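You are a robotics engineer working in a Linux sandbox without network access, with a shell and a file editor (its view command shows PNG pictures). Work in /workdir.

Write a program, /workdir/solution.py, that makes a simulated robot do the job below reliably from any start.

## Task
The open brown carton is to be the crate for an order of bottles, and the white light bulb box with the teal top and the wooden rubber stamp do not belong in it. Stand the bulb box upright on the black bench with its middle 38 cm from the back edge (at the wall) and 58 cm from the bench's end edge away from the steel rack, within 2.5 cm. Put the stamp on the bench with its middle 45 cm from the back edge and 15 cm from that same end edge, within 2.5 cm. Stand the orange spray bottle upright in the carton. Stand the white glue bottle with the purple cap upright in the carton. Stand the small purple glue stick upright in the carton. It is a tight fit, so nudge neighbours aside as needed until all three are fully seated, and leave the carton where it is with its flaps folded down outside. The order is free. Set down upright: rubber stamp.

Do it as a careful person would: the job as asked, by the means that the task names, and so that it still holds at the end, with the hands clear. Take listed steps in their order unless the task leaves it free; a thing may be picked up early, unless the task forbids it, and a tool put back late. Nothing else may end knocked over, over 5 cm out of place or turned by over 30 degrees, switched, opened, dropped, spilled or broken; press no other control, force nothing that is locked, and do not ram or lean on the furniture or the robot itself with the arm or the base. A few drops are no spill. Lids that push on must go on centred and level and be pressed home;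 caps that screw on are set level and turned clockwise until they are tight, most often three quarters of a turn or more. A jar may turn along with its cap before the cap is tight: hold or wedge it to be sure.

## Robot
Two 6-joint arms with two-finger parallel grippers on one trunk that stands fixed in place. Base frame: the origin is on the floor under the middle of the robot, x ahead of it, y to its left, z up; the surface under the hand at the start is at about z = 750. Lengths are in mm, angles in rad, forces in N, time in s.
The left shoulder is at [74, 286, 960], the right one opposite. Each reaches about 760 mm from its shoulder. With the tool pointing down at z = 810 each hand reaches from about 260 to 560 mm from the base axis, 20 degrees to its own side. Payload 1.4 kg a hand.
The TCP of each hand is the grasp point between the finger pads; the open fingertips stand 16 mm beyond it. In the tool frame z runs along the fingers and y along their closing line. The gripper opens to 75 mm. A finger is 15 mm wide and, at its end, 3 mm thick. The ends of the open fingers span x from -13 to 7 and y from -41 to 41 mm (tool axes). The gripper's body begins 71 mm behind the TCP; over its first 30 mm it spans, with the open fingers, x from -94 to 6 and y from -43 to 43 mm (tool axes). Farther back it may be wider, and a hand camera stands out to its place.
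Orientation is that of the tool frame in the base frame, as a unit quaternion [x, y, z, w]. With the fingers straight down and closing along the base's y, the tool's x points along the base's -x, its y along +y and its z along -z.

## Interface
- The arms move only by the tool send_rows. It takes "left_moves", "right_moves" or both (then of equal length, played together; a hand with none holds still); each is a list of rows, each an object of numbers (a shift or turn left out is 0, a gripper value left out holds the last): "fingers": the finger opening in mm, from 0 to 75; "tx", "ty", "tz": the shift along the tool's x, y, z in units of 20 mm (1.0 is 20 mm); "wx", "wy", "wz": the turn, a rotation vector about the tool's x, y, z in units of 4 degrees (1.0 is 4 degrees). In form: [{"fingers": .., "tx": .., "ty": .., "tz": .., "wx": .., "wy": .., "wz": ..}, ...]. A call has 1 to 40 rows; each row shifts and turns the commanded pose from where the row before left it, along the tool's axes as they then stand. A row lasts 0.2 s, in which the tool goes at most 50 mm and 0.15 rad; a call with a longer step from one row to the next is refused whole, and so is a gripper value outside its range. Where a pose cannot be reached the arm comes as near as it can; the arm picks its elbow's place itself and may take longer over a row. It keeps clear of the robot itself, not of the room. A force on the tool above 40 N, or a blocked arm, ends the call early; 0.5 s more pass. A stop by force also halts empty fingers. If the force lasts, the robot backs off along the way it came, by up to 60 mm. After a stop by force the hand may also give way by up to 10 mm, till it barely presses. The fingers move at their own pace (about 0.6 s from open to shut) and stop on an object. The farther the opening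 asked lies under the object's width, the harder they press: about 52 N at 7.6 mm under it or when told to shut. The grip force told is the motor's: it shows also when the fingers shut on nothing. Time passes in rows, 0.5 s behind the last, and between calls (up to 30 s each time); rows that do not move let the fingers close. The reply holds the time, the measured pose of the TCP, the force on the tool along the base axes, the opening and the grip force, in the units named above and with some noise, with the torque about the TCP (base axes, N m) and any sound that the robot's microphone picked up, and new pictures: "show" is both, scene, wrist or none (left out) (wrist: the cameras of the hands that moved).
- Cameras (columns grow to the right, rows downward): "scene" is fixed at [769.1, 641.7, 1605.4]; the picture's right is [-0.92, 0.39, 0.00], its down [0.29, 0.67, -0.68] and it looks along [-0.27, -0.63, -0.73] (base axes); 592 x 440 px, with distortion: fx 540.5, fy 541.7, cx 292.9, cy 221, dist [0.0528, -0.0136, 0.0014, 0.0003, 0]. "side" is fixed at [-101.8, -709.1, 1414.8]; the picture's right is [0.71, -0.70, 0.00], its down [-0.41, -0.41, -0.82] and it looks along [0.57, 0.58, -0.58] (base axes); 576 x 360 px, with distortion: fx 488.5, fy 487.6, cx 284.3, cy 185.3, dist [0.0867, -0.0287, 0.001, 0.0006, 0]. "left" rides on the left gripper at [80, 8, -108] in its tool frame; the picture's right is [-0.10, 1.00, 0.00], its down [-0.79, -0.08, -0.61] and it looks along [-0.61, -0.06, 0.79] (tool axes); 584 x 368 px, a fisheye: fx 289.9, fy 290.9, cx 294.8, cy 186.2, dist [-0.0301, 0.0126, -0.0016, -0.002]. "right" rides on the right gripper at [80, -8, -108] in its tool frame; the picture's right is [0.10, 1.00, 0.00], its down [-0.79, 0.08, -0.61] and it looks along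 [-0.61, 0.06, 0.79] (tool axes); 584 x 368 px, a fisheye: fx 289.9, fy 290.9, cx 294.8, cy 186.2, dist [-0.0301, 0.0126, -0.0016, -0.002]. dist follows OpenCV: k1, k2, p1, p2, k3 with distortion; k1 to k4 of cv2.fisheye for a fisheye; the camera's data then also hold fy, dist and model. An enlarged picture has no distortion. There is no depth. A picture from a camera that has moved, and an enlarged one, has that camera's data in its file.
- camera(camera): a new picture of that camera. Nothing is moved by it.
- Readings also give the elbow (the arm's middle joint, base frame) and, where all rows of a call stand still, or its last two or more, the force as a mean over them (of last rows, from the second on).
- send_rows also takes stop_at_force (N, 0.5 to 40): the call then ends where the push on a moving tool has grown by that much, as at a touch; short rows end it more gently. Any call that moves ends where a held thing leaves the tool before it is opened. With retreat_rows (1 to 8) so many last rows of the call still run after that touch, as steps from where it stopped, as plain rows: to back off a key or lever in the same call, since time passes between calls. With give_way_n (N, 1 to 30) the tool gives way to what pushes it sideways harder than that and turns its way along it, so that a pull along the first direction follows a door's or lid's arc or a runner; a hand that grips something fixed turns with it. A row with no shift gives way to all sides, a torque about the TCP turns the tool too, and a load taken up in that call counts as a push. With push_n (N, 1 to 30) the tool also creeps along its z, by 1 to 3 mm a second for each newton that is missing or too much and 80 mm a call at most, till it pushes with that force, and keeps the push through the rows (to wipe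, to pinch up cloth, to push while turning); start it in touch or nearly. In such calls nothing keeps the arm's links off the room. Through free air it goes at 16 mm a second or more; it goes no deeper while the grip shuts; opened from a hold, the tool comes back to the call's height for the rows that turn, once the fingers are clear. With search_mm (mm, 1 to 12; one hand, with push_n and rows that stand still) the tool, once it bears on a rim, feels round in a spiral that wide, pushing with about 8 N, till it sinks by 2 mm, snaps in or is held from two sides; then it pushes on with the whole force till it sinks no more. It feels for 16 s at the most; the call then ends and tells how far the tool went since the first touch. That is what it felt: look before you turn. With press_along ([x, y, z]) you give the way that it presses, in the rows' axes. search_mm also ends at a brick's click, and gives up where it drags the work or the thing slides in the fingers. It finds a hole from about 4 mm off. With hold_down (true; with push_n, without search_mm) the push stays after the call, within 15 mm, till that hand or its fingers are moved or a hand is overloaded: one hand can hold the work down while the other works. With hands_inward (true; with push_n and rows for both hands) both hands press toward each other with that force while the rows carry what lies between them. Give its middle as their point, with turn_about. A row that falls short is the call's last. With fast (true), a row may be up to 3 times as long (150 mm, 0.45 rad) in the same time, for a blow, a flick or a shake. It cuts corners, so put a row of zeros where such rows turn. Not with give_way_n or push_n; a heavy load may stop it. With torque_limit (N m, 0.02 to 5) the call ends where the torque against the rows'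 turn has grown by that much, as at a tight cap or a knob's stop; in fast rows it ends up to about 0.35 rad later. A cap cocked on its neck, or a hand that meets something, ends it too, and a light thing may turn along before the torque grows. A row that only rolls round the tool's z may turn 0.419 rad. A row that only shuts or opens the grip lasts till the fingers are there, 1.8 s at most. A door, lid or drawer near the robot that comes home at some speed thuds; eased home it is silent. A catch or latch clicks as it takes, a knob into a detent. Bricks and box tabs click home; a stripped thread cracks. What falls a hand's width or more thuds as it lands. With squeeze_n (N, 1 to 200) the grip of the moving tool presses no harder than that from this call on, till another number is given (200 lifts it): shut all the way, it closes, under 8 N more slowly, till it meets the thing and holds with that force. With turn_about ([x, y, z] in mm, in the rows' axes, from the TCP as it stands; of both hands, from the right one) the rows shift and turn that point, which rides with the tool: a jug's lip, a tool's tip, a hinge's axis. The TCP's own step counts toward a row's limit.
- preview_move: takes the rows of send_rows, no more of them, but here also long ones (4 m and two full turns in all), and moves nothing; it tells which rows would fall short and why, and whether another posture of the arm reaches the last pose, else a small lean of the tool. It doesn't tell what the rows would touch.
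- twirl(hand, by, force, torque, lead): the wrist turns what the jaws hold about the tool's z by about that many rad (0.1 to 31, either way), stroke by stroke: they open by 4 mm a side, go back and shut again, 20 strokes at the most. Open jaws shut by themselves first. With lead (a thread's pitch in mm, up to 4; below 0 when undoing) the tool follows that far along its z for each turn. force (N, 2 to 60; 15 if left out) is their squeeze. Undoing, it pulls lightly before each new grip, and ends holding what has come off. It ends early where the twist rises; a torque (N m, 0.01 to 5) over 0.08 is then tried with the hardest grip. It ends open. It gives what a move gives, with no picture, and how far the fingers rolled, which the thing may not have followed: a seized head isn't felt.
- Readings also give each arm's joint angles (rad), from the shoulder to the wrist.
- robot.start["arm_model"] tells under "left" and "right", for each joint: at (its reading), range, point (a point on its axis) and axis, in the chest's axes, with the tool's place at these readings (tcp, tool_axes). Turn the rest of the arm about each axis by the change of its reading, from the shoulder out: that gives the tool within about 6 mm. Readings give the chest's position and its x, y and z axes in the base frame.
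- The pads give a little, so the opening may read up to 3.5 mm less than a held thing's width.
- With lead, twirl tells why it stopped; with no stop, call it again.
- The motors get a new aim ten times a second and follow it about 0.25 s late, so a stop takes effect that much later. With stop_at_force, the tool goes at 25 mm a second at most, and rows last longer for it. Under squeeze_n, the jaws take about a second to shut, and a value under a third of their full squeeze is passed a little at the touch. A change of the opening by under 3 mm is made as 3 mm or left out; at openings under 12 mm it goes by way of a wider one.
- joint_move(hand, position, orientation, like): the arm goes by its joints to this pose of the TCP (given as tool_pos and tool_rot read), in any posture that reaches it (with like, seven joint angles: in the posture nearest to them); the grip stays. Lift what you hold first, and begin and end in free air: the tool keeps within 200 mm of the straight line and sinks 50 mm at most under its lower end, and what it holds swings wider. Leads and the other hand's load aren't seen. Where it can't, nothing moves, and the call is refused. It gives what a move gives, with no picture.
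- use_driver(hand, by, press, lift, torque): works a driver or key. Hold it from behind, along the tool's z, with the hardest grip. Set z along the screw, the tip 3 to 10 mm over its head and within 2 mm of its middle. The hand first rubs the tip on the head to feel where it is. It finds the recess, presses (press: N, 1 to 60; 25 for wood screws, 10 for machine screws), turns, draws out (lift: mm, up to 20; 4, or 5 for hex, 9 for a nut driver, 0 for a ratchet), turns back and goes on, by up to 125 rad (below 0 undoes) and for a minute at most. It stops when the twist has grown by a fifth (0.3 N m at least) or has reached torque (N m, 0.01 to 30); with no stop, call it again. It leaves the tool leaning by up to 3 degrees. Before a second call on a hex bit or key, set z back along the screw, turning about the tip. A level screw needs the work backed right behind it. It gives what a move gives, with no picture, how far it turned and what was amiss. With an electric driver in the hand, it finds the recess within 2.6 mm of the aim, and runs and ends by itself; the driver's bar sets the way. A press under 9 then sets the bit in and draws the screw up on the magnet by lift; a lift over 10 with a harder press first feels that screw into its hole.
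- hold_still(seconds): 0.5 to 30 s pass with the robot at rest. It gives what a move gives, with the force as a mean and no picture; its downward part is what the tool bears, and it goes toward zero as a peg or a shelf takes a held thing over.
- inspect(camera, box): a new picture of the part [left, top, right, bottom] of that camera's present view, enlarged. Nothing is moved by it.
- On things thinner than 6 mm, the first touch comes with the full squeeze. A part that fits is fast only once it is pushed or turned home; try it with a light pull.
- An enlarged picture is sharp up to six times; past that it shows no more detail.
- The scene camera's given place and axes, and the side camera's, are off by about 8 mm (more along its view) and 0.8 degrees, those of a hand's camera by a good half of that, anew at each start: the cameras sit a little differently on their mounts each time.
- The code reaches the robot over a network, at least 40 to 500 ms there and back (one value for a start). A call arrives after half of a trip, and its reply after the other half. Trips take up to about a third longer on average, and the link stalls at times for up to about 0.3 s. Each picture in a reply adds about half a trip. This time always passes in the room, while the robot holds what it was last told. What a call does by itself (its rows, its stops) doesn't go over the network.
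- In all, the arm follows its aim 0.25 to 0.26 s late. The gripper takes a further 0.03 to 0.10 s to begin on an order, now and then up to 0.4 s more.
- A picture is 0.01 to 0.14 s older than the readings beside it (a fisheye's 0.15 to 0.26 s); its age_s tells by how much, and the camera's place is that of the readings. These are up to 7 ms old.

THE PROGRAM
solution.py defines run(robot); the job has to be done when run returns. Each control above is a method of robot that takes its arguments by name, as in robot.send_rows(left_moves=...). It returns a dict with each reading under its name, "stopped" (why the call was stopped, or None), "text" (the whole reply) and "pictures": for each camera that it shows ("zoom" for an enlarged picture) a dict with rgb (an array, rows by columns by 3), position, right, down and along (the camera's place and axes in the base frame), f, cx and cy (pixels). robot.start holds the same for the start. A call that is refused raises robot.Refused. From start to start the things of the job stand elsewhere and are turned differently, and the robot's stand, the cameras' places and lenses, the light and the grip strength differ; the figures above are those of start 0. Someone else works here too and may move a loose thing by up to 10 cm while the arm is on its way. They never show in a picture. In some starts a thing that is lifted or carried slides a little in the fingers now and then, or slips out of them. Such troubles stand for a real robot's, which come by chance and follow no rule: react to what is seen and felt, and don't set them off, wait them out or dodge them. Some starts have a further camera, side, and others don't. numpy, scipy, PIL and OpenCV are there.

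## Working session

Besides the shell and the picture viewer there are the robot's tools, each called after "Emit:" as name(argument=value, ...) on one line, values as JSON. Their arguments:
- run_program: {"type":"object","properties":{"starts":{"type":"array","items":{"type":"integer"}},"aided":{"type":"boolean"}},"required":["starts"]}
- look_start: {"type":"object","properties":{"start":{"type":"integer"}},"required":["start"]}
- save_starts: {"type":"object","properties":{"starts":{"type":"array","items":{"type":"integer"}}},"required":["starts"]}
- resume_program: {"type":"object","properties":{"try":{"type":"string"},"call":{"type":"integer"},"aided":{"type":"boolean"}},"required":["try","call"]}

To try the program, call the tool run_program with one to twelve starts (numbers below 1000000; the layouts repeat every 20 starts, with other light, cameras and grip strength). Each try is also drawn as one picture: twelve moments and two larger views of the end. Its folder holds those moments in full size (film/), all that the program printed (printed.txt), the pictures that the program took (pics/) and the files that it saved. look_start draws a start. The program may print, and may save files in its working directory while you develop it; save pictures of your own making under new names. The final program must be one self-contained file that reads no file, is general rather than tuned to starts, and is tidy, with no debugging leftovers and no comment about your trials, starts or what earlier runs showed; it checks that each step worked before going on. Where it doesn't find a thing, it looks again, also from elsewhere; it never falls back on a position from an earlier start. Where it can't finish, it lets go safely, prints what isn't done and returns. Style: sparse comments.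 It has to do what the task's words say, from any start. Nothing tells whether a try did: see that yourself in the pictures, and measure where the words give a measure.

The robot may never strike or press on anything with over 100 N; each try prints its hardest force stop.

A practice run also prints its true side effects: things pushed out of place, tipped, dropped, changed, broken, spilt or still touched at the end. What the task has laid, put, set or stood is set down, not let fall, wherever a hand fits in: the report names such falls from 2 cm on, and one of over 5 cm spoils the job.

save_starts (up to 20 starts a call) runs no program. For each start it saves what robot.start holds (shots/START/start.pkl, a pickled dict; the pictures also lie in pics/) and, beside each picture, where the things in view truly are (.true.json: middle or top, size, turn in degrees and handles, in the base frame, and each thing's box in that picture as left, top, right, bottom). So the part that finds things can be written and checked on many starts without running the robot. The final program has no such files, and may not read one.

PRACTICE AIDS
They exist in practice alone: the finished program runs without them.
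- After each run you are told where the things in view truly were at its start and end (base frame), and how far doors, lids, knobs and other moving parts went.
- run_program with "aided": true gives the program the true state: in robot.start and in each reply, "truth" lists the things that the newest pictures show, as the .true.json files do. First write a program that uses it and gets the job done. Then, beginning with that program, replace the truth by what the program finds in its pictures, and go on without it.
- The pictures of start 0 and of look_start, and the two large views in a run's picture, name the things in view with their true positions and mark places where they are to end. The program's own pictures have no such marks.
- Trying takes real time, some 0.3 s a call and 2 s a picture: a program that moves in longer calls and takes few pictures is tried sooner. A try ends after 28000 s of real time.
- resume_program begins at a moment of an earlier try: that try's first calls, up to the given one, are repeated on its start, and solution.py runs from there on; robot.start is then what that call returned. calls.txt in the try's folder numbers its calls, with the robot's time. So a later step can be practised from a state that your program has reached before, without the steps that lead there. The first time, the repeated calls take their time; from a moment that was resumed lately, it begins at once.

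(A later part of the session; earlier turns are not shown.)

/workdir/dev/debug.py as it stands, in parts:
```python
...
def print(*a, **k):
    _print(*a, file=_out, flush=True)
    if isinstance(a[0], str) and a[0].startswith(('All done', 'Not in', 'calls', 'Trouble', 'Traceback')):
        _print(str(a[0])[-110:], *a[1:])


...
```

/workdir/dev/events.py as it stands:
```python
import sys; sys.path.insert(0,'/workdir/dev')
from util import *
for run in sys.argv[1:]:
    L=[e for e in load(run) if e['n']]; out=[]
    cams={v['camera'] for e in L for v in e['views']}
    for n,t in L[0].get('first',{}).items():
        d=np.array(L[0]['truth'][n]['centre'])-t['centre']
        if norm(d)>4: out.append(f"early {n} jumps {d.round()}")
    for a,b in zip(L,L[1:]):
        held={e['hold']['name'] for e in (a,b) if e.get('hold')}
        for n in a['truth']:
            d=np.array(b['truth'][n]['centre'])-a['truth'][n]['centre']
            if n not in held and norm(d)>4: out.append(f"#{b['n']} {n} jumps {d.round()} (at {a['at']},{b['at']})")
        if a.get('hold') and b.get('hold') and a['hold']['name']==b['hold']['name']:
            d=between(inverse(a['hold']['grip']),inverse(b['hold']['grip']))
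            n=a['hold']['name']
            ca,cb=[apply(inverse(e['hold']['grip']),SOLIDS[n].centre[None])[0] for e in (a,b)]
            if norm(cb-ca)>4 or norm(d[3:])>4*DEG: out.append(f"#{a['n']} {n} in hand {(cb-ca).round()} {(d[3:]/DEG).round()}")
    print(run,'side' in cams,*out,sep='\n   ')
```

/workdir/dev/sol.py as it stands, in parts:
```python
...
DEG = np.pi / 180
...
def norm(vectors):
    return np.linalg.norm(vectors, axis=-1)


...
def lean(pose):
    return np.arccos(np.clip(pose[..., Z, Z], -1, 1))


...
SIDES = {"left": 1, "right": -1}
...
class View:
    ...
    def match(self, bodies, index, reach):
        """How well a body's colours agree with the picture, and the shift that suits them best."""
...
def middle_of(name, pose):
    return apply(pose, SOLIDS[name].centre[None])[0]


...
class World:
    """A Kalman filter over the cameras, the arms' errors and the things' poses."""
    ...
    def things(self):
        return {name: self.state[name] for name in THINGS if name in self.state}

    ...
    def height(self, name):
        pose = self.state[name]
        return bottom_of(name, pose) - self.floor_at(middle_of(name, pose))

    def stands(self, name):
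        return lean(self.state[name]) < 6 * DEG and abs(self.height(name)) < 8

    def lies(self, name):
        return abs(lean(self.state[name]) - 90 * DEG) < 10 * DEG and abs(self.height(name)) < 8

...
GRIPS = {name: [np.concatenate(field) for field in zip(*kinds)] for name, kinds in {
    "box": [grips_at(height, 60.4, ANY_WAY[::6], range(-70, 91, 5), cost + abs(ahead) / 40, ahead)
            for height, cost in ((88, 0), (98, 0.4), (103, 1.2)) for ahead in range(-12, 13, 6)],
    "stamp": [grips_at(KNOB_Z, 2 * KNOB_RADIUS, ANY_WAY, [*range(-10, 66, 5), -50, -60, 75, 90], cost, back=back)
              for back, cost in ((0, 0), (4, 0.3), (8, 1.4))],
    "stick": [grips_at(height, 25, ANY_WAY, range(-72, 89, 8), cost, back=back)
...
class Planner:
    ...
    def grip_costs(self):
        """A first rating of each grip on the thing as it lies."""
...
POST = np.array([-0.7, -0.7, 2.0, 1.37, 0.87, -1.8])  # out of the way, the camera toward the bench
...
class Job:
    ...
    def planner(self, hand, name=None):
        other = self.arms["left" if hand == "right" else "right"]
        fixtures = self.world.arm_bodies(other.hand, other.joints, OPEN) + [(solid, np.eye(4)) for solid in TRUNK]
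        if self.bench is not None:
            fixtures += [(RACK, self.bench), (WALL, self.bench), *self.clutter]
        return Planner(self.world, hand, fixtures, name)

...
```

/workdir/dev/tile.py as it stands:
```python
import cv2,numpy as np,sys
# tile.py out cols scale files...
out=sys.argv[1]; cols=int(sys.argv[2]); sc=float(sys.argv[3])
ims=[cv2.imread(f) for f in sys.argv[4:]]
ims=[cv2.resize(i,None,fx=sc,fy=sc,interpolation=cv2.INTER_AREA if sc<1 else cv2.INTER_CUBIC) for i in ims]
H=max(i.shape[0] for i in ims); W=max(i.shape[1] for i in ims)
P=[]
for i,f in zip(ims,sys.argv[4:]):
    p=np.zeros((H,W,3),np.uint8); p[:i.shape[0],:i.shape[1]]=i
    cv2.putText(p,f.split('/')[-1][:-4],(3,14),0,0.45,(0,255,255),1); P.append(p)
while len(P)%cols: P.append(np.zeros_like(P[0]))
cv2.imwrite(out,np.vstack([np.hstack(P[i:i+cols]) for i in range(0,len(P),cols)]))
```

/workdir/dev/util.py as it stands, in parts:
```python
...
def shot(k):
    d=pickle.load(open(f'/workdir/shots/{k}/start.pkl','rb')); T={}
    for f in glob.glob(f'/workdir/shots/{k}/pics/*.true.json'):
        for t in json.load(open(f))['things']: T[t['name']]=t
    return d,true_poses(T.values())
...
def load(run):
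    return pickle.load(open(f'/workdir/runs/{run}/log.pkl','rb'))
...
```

```bash
cd /workdir && sed -n 104,147p runs/011_start59/log.txt | grep -v "   look" | sed 's/carton@.*off \[[^]]*\] *//' | cut -c1-150; python3 - <<'E'
import re,glob
import numpy as np
for f in sorted(glob.glob('runs/01[01]_*/log.txt')):
    plan=''
    for l in open(f):
        if l.startswith('PLAN'): plan=l.strip()[5:60]
        m=re.match(r'   glide miss \[(.*?)\] bias \[(.*?)\]',l)
        if m:
            v=np.array(m.group(1).split(),float)
            if np.linalg.norm(v)>5.5: print(f[5:16],v,m.group(2),plan)
E
```

```text
   held 0.68
   held or [np.float64(0.69), np.float64(0.7), np.float64(0.69), np.float64(0.69)]
   #15 call 96 t=227 | stamp [-0.7 -1.2 -0.7] y3 l6.8/6
   held 0.68
   held or [np.float64(0.65), np.float64(0.62), np.float64(0.65), np.float64(0.65)]
   #16 call 100 t=235 | stamp [-1.2  2.9 -3.2] y1 l21.7/21
   glide miss [-0.5 -1.6  4.1] bias [ 0.27  0.15 -0.37  0.41 -0.01 -0.07]
   held 0.72
   held or [np.float64(0.62), np.float64(0.62), np.float64(0.69), np.float64(0.69)]
   #17 call 107 t=253 | stamp [-1.5  0.7 -1.5] y-1 l1.2/0
   NOTE no leeway 22.7 16
   held 0.72
   held or [np.float64(0.64), np.float64(0.63), np.float64(0.66), np.float64(0.66)]
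   #18 call 109 t=253 | stamp [-1.5  0.9 -1.6] y-1 l1.3/0
   held 0.67
   held or [np.float64(0.67), np.float64(0.61), np.float64(0.67), np.float64(0.67)]
   #19 call 112 t=260 | stamp [-0.7 -0.6 -1.1] y-1 l10.9/10
   glide miss [8.  0.3 7.5] bias [ 0.24  0.19 -0.95  0.45  0.2  -0.11]
Trouble: the hand was held up.
   held 0.73
   held or [np.float64(0.72), np.float64(0.71), np.float64(0.73), np.float64(0.73)]
   #20 call 118 t=272 | stamp [-1.6  0.5 -1.9] y-0 l1.4/3
   STOP stopped in row 12 (left hand): the held thing left the tool; the commanded pose is now the measured one stopped in row 12 (left hand): the hel
Trouble: stopped in row 12 (left hand): the held thing left the tool; the commanded pose is now the measured one.
   guess stamp [609. 264. 750.] 152 0 share 0.19 score 0.02
   guess stamp [609. 264. 750.] 152 0 share 0.3 score 0.07
   guess stamp [592. 253. 766.] -22 90 share 0.95 score 0.72
   guess stamp [574. 235. 750.] 90 0 share 0.39 score 0.15
   guess stamp [575. 235. 750.] 45 0 share 0.35 score 0.14
   guess stamp [571. 266. 766.] 0 90 share 0.29 score 0.05
   guess stamp [579. 241. 750.] 135 0 share 0.28 score 0.09
   guess stamp [554. 257. 766.] 68 90 share 0.37 score 0.11
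   guess stamp [577. 189. 766.] 180 90 share 0.41 score 0.04
   guess stamp [552. 212. 766.] 112 90 share 0.4 score 0.1
   #21 call 122 t=276 | stamp [-0.6  0.4 -1.7] y1 l94.1/89
   #22 call 127 t=290 | box [-0.6 -0.5  0.4] y0 l0.2/0 | stamp [ 0.4  0.9 -2. ] y1 l92.7/89 | stick [ 1.3  0.5 -0.1] y0 l0.5/0 | glue [ 1.9 -1.7  0.4]
010_start33 [ 2.2 -4.1  7.2] -0.02 -0.78  0.08 -0.24 -0.12 -0.05 stamp left  4.0 1.0 tilt 25 [ 0.  0. 62.] [596. 143. 75
010_start43 [4.3 4.3 4.9]  0.15  0.   -0.39 -0.28 -0.09  0.16 stick right  0.9 3.5 tilt 0 [ 0.  0. 86.] [415.  29. 75
011_start49 [5.3 1.8 6.1]  0.01 -0.06 -0.19 -0.29  0.04  0.02 stamp right parks 8.8 5.1 tilt 20 [-3. -1. 70.] [383.  
011_start49 [ 3.9 -3.7  5.7] -0.    0.01 -0.15 -0.44 -0.02  0.03 stamp left  15.7 0.9 tilt 30 [-1.  4. 69.] [644. 192. 7
011_start49 [ -6.4   3.7 -14.6]  0.04  0.18 -0.35 -0.3   0.05  0.05 stamp left  15.7 0.9 tilt 30 [-1.  4. 69.] [644. 192. 7
011_start50 [-3.9  2.8 -3. ] -0.09 -0.1   0.13  0.17 -0.15 -0.12 stamp left  2.5 1.0 tilt 20 [ 0.  0. 62.] [494. 249. 75
011_start59 [8.  0.3 7.5]  0.24  0.19 -0.95  0.45  0.2  -0.11 stamp left  3.3 1.6 tilt 25 [ 0.  0. 62.] [636. 315. 75
```

```bash
cd /workdir && head -5 runs/011_start59/calls.txt | cut -c1-200; grep -n "PLAN\|Trouble" runs/011_start49/log.txt | cut -c1-120; awk '/PLAN stamp/{f=1} /PLAN stick/{f=0} f' runs/011_start49/log.txt | grep -v "guess\|held or" | sed "s/carton@.*off \[[^]]*\] *//; s/'//g; s/ | stick.*//" | cut -c1-150
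```

```text
1 3.8 s send_rows
2 8.0 s send_rows
3 14.8 s send_rows
4 21.6 s send_rows
5 21.7 s camera
63:PLAN box right parks 4.8 9.4 tilt 15 [  0.   0. 103.] [ 562. -277.  750.] 0
91:PLAN stamp right parks 8.8 5.1 tilt 20 [-3. -1. 70.] [383.  23. 750.] 0
110:Trouble: the rubber stamp has moved.
113:PLAN stamp right parks 14.9 5.2 tilt 20 [-1. -0. 66.] [ 382. -187.  750.] 0
132:Trouble: the rubber stamp has moved.
135:PLAN stamp left  15.7 0.9 tilt 30 [-1.  4. 69.] [644. 192. 750.] 0
154:Trouble: the hand was held up.
180:PLAN stamp left  1.0 0.9 tilt 40 [ 0.  0. 62.] [644. 192. 750.] 0
231:PLAN stick right parks 0.6 5.8 tilt 56 [ 0.  0. 76.] [ 681. -368.  750.] 0
259:PLAN stick right  0.4 2.4 tilt 40 [ 0.  0. 76.] [533. -81. 753.] 0
295:PLAN box right  5.2 2.4 tilt 40 [ -0. -12. 103.] [ 712. -238.  750.] 0
323:PLAN glue right  0.4 1.5 tilt 32 [  0.   2. 144.] [491. -95. 753.] 0
359:PLAN spray left  0.5 3.5 tilt 50 [  0.   0. 209.] [556. -24. 753.] 0
PLAN stamp right parks 8.8 5.1 tilt 20 [-3. -1. 70.] [383.  23. 750.] 0
   look [scene, side, right] {carton: 0.89, box: 0.91, stamp: 0.57, stick: 0.93, glue: 0.93, spray: 0.88}
   #12 call 90 t=214 | stamp [-0.3 -0.2 -0.3] y-54 l0.2/0
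   glide miss [5.3 1.8 6.1] bias [ 0.01 -0.06 -0.19 -0.29  0.04  0.02]
   look [scene, side, right] {carton: 0.89, box: 0.9, stamp: 0.55, stick: 0.93, glue: 0.94, spray: 0.9}
   #13 call 97 t=222 | stamp [-0.5 -0.4 -0.4] y-53 l0.2/0
   glide miss [-0.9 -1.8 -2.1] bias [-0.09 -0.01  0.36 -0.1  -0.02 -0.07]
   look [scene, side, right] {carton: 0.9, box: 0.94, stamp: 0.44, stick: 0.93, glue: 0.94, spray: 0.85}
   #14 call 104 t=227 | stamp [-0.5 -0.3 -0.4] y-53 l0.2/0
Trouble: the rubber stamp has moved.
   look [scene, side, left, right] {carton: 0.79, box: 0.91, stamp: 0.76, stick: 0.94, glue: 0.95, spray: 0.88}
   #15 call 111 t=246 | box [-0.5 -0.4  0.2] y-1 l0.3/0 | stamp [-0.1 -0.7 -0.4] y-53 l0.2/0
PLAN stamp right parks 14.9 5.2 tilt 20 [-1. -0. 66.] [ 382. -187.  750.] 0
   look [scene, side, right] {carton: 0.89, box: 0.9, stamp: 0.59, stick: 0.93, glue: 0.95, spray: 0.9}
   #16 call 117 t=262 | stamp [-0.3 -0.2 -0.4] y-53 l0.2/0
   glide miss [ 0.5  1.9 -2.2] bias [ 0.07  0.13  0.07 -0.18  0.08  0.03]
   look [scene, side, right] {carton: 0.89, box: 0.91, stamp: 0.56, stick: 0.93, glue: 0.95, spray: 0.89}
   #17 call 124 t=270 | stamp [-0.5 -0.5 -0.4] y-54 l0.2/0
   glide miss [-0.7 -1.7 -3.7] bias [-0.    0.36 -0.   -0.05  0.02 -0.05]
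   look [scene, side, right] {carton: 0.9, box: 0.94, stamp: 0.44, stick: 0.93, glue: 0.95, spray: 0.82}
   #18 call 130 t=274 | stamp [-0.5 -0.5 -0.4] y-54 l0.2/0
Trouble: the rubber stamp has moved.
   look [scene, side, left, right] {carton: 0.79, box: 0.92, stamp: 0.79, stick: 0.96, glue: 0.97, spray: 0.89}
   #19 call 137 t=292 | box [-1.1  0.4  0.3] y-1 l0.4/0 | stamp [-0.3  0.2 -0.4] y-54 l0.2/0
PLAN stamp left  15.7 0.9 tilt 30 [-1.  4. 69.] [644. 192. 750.] 0
   look [scene, side, left] {carton: 0.88, box: 0.93, stamp: 0.91, stick: 0.96, glue: 0.96, spray: 0.94}
   #20 call 143 t=310 | stamp [-0.6  0.6 -0.5] y-54 l0.2/0
   glide miss [ 0.1 -1.4  3.3] bias [ 0.15 -0.39  0.06 -0.12  0.07  0.07]
   look [scene, side, left] {carton: 0.88, box: 0.88, stick: 0.94, glue: 0.94, spray: 0.94}
   #21 call 149 t=317 | stamp [-0.7  0.6 -0.5] y-54 l0.2/0
   glide miss [ 3.9 -3.7  5.7] bias [-0.    0.01 -0.15 -0.44 -0.02  0.03]
   look [scene, side, left] {carton: 0.88, box: 0.84, stick: 0.93, glue: 0.88, spray: 0.94}
   #22 call 156 t=324 | stamp [-0.5 -0.6 -0.5] y-54 l0.2/0
   glide miss [ 0.3 -2.3  2.4] bias [ 0.09 -0.21  0.08 -0.3   0.05  0.01]
   shut 29.8
   look [scene, side, left] {carton: 0.92, box: 0.91, stick: 0.88, glue: 0.96, spray: 0.93}
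   held 0.46
   #23 call 164 t=335 | stamp [ 0.3  0.  -0.4] y0 l6.4/6
   look [scene, side, left] {carton: 0.75, stick: 0.87, spray: 0.91}
   held 0.86
   #24 call 169 t=343 | stamp [-0.9  0.5 -1.4] y1 l0.7/2
   glide miss [ -6.4   3.7 -14.6] bias [ 0.04  0.18 -0.35 -0.3   0.05  0.05]
Trouble: the hand was held up.
   look [scene, side, left] {carton: 0.78, stick: 0.93, spray: 0.89}
   held 0.85
   #25 call 176 t=351 | stamp [-0.9 -2.  -2.1] y1 l1.5/1
   look [scene, side, left] {carton: 0.73, box: 0.38, stick: 0.92, glue: 0.79, spray: 0.91}
   held 0.86
   #26 call 182 t=354 | stamp [-0.4 -1.6 -1.8] y1 l0.2/2
   glide miss [-2.  -0.5 -1.9] bias [ 0.09  0.06 -0.35 -0.17  0.03 -0.05]
   look [scene, side, left] {carton: 0.72, stick: 0.93, spray: 0.92}
   held 0.86
   #27 call 186 t=359 | stamp [-0.4 -0.8 -1.8] y1 l0.6/1
   look [scene, side, left] {carton: 0.68, stick: 0.91, spray: 0.92}
   held 0.86
   #28 call 191 t=363 | stamp [-0.5 -2.2 -3.1] y1 l0.5/1
   down [ 1.  -0.4 -1.8] -2.0 0.5
   look [scene, side, left] {carton: 0.75, box: 0.82, stamp: 0.89, spray: 0.94}
   #29 call 196 t=371 | stamp [-0.3 -0.  -0.5] y0 l0.1/0
   look [scene, side, left, right] {carton: 0.81, box: 0.89, stamp: 0.9, stick: 0.95, glue: 0.96, spray: 0.89}
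   #30 call 201 t=380 | box [-0.8  0.6  1.3] y1 l1.1/0 | stamp [-0.2  0.  -0.7] y0 l0.1/0
PLAN stamp left  1.0 0.9 tilt 40 [ 0.  0. 62.] [644. 192. 750.] 0
   look [scene, side, left] {carton: 0.78, box: 0.4, stamp: 0.94, stick: 0.93, spray: 0.91}
   #31 call 209 t=395 | stamp [-0.5 -0.7 -0.8] y-0 l0.2/0
   glide miss [ 0.7  1.6 -0.3] bias [ 0.21  0.33 -0.48  0.15 -0.01  0.24]
   look [scene, side, left] {carton: 0.75, stamp: 0.89, stick: 0.88, spray: 0.91}
   #32 call 213 t=399 | stamp [-0.4 -0.9 -0.8] y-0 l0.3/0
   glide miss [1.3 0.7 1.7] bias [ 0.17  0.3  -0.55  0.12  0.03  0.24]
   look [scene, side, left] {carton: 0.68, stamp: 0.88, stick: 0.89, spray: 0.9}
   #33 call 217 t=402 | stamp [-0.3 -1.  -0.9] y-1 l0.3/0
   shut 29.8
   look [scene, side, left] {carton: 0.74, stick: 0.91, spray: 0.9}
   held 0.88
   #34 call 223 t=409 | stamp [-0.4  0.3 -0.9] y1 l1.7/0
   look [scene, side, left] {carton: 0.79, box: 0.22, stick: 0.92, spray: 0.92}
   held 0.87
   #35 call 229 t=413 | stamp [-0.1 -1.  -1.4] y1 l0.9/1
   glide miss [ 0.5 -0.6 -1.3] bias [ 0.18  0.46 -0.78  0.48  0.12 -0.02]
   look [scene, side, left] {carton: 0.71, stick: 0.93, spray: 0.9}
   held 0.86
   #36 call 233 t=417 | stamp [-0.6 -0.9 -0.5] y1 l0.2/2
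   look [scene, side, left] {carton: 0.73, stick: 0.93, spray: 0.89}
   held 0.86
   #37 call 238 t=420 | stamp [-0.2 -0.9 -0.6] y1 l0.8/1
   down [ 2.3 -1.1 -0.3] -0.6 0.8
   look [scene, side, left] {carton: 0.77, box: 0.5, stamp: 0.88, stick: 0.74, spray: 0.88}
   #38 call 245 t=429 | stamp [ 0.  -0.5 -0.4] y1 l0.1/0
   look [scene, side, left, right] {carton: 0.82, box: 0.9, stamp: 0.9, stick: 0.94, glue: 0.96, spray: 0.88}
   #39 call 250 t=440 | box [-0.7  0.3  1.4] y1 l0.4/0 | stamp [-0.1 -0.1 -0.6] y1 l0.1/0
```

```bash
cd /workdir && sed -n 91,110p runs/011_start49/log.txt | grep guess; python3 dev/tile.py dev/t.png 1 1 runs/011_start49/look013.jpg runs/011_start49/look014.jpg
```

```text
   guess stamp [544. -36. 753.] 37 0 share 0.44 score 0.06
   guess stamp [544. -36. 753.] 37 0 share 0.5 score 0.06
   guess stamp [818. 343. 766.] -90 90 share 0.03 score -0.0
   guess stamp [805. 363. 766.] -45 90 share 0.04 score 0.0
   guess stamp [611.  38. 766.] -158 90 share 0.2 score 0.0
   guess stamp [650.  24. 766.] -90 90 share 0.2 score -0.0
   guess stamp [583.  90. 766.] 0 90 share 0.44 score 0.04
   guess stamp [763. 369. 766.] 23 90 share 0.04 score 0.0
   guess stamp [781. 379. 766.] 0 90 share 0.04 score 0.0
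   guess stamp [672. 230. 750.] 23 0 share 0.02 score 0.0
```

View /workdir/dev/t.png

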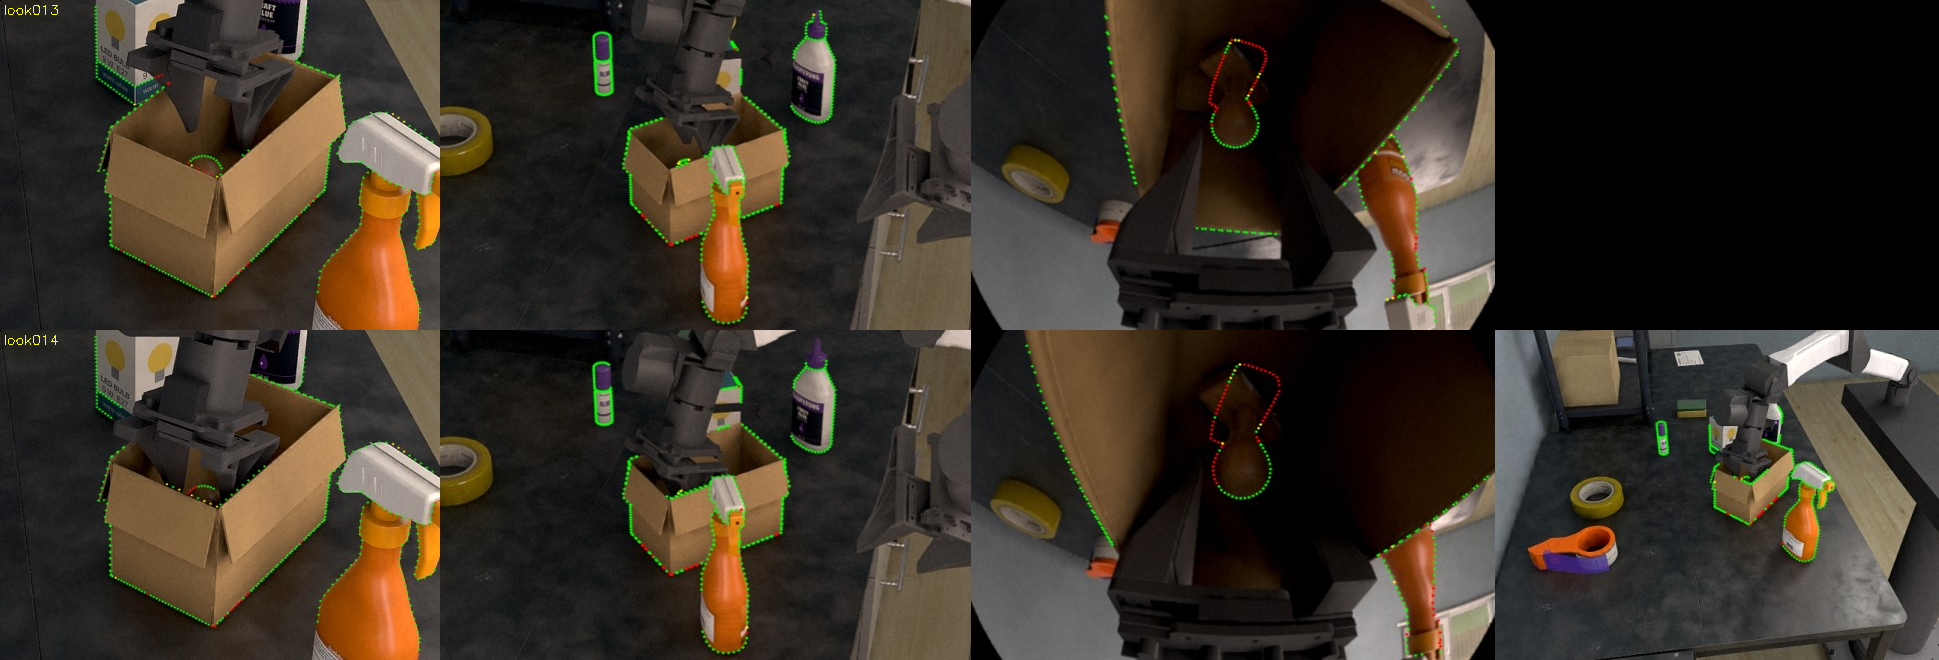

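```bash
cd /workdir && export OMP_NUM_THREADS=1 OPENBLAS_NUM_THREADS=1 && rm -rf parts_v3 && cp -r parts parts_v3 && cat > dev/t59.py <<'E'
from util import *
sol.DEBUG=False
L=load('011_start59')
e=[e for e in L if e['n']==22][0]
w=World(e['after'],e['cov'])
class R: pass
d,T=shot(19); r=R(); r.start=d; job=Job(r); job.world=w; job.bench=e['bench']; job.missing=set()
for h in SIDES: job.arms[h].joints=POST
print({n:middle_of(n,p).round() for n,p in w.things.items()})
P=w.state['stamp']; print(P, w.stands('stamp'), w.lies('stamp'), w.height('stamp'))
grips,widths,liking=GRIPS['stamp']
for h in SIDES:
    pl=job.planner(h,'stamp'); c=pl.grip_costs(); o=np.argsort(c)[:5]
    print(h,[(round(c[i],1),round(180-lean(grips[i])/DEG),round(180-lean(P@grips[i])/DEG)) for i in o], np.isfinite(c).sum())
t=time.time(); p=job.plan('stamp'); print(p and (p.cost,p.parks),time.time()-t)
E
python3 dev/t59.py; python3 dev/events.py $(cd runs; ls -d 011_*) 2>&1 | tail -20
```

```text
{'carton': array([524.,  59., 811.]), 'box': array([407., 231., 805.]), 'stamp': array([578., 218., 764.]), 'stick': array([ 638., -144.,  798.]), 'glue': array([ 420., -231.,  837.]), 'spray': array([509., 369., 861.])}
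[[  0.87  -0.01  -0.49 597.31]
 [ -0.49  -0.05  -0.87 251.65]
 [ -0.01   1.    -0.05 765.84]
 [  0.     0.     0.     1.  ]] False True -2.822488996946504
left [(np.float64(27.1), 90, 3), (np.float64(27.4), 75, 18), (np.float64(32.9), 90, 3), (np.float64(35.1), 50, 43), (np.float64(41.5), 60, 33)] 219
right [(np.float64(32860.2), 25, 92), (np.float64(32860.2), 20, 92), (np.float64(32860.2), 30, 92), (np.float64(32860.3), 35, 92), (np.float64(32860.3), 5, 93)] 267
None 2.6847217082977295
011_start55
   True
011_start56
   True
011_start57
   False
   #15 stamp in hand [ 3.  1. -1.] [-12.  -4. -33.]
   #16 stamp in hand [-1. -1.  2.] [-2.  2. -4.]
   #24 stick in hand [ 6. -0.  6.] [-0. -3. -0.]
011_start58
   False
   #5 box jumps [ 2. -4.  0.] (at box,box)
   #15 stamp in hand [ 0. -1.  0.] [-2. -1. -4.]
011_start59
   False
   #7 box in hand [2. 0. 5.] [ 0. -0.  0.]
011_start66
   True
   #15 stamp in hand [ 0. -0. -0.] [-44.   1. -96.]
   #56 spray in hand [-4. -0. -1.] [ 0. -1. -1.]
```

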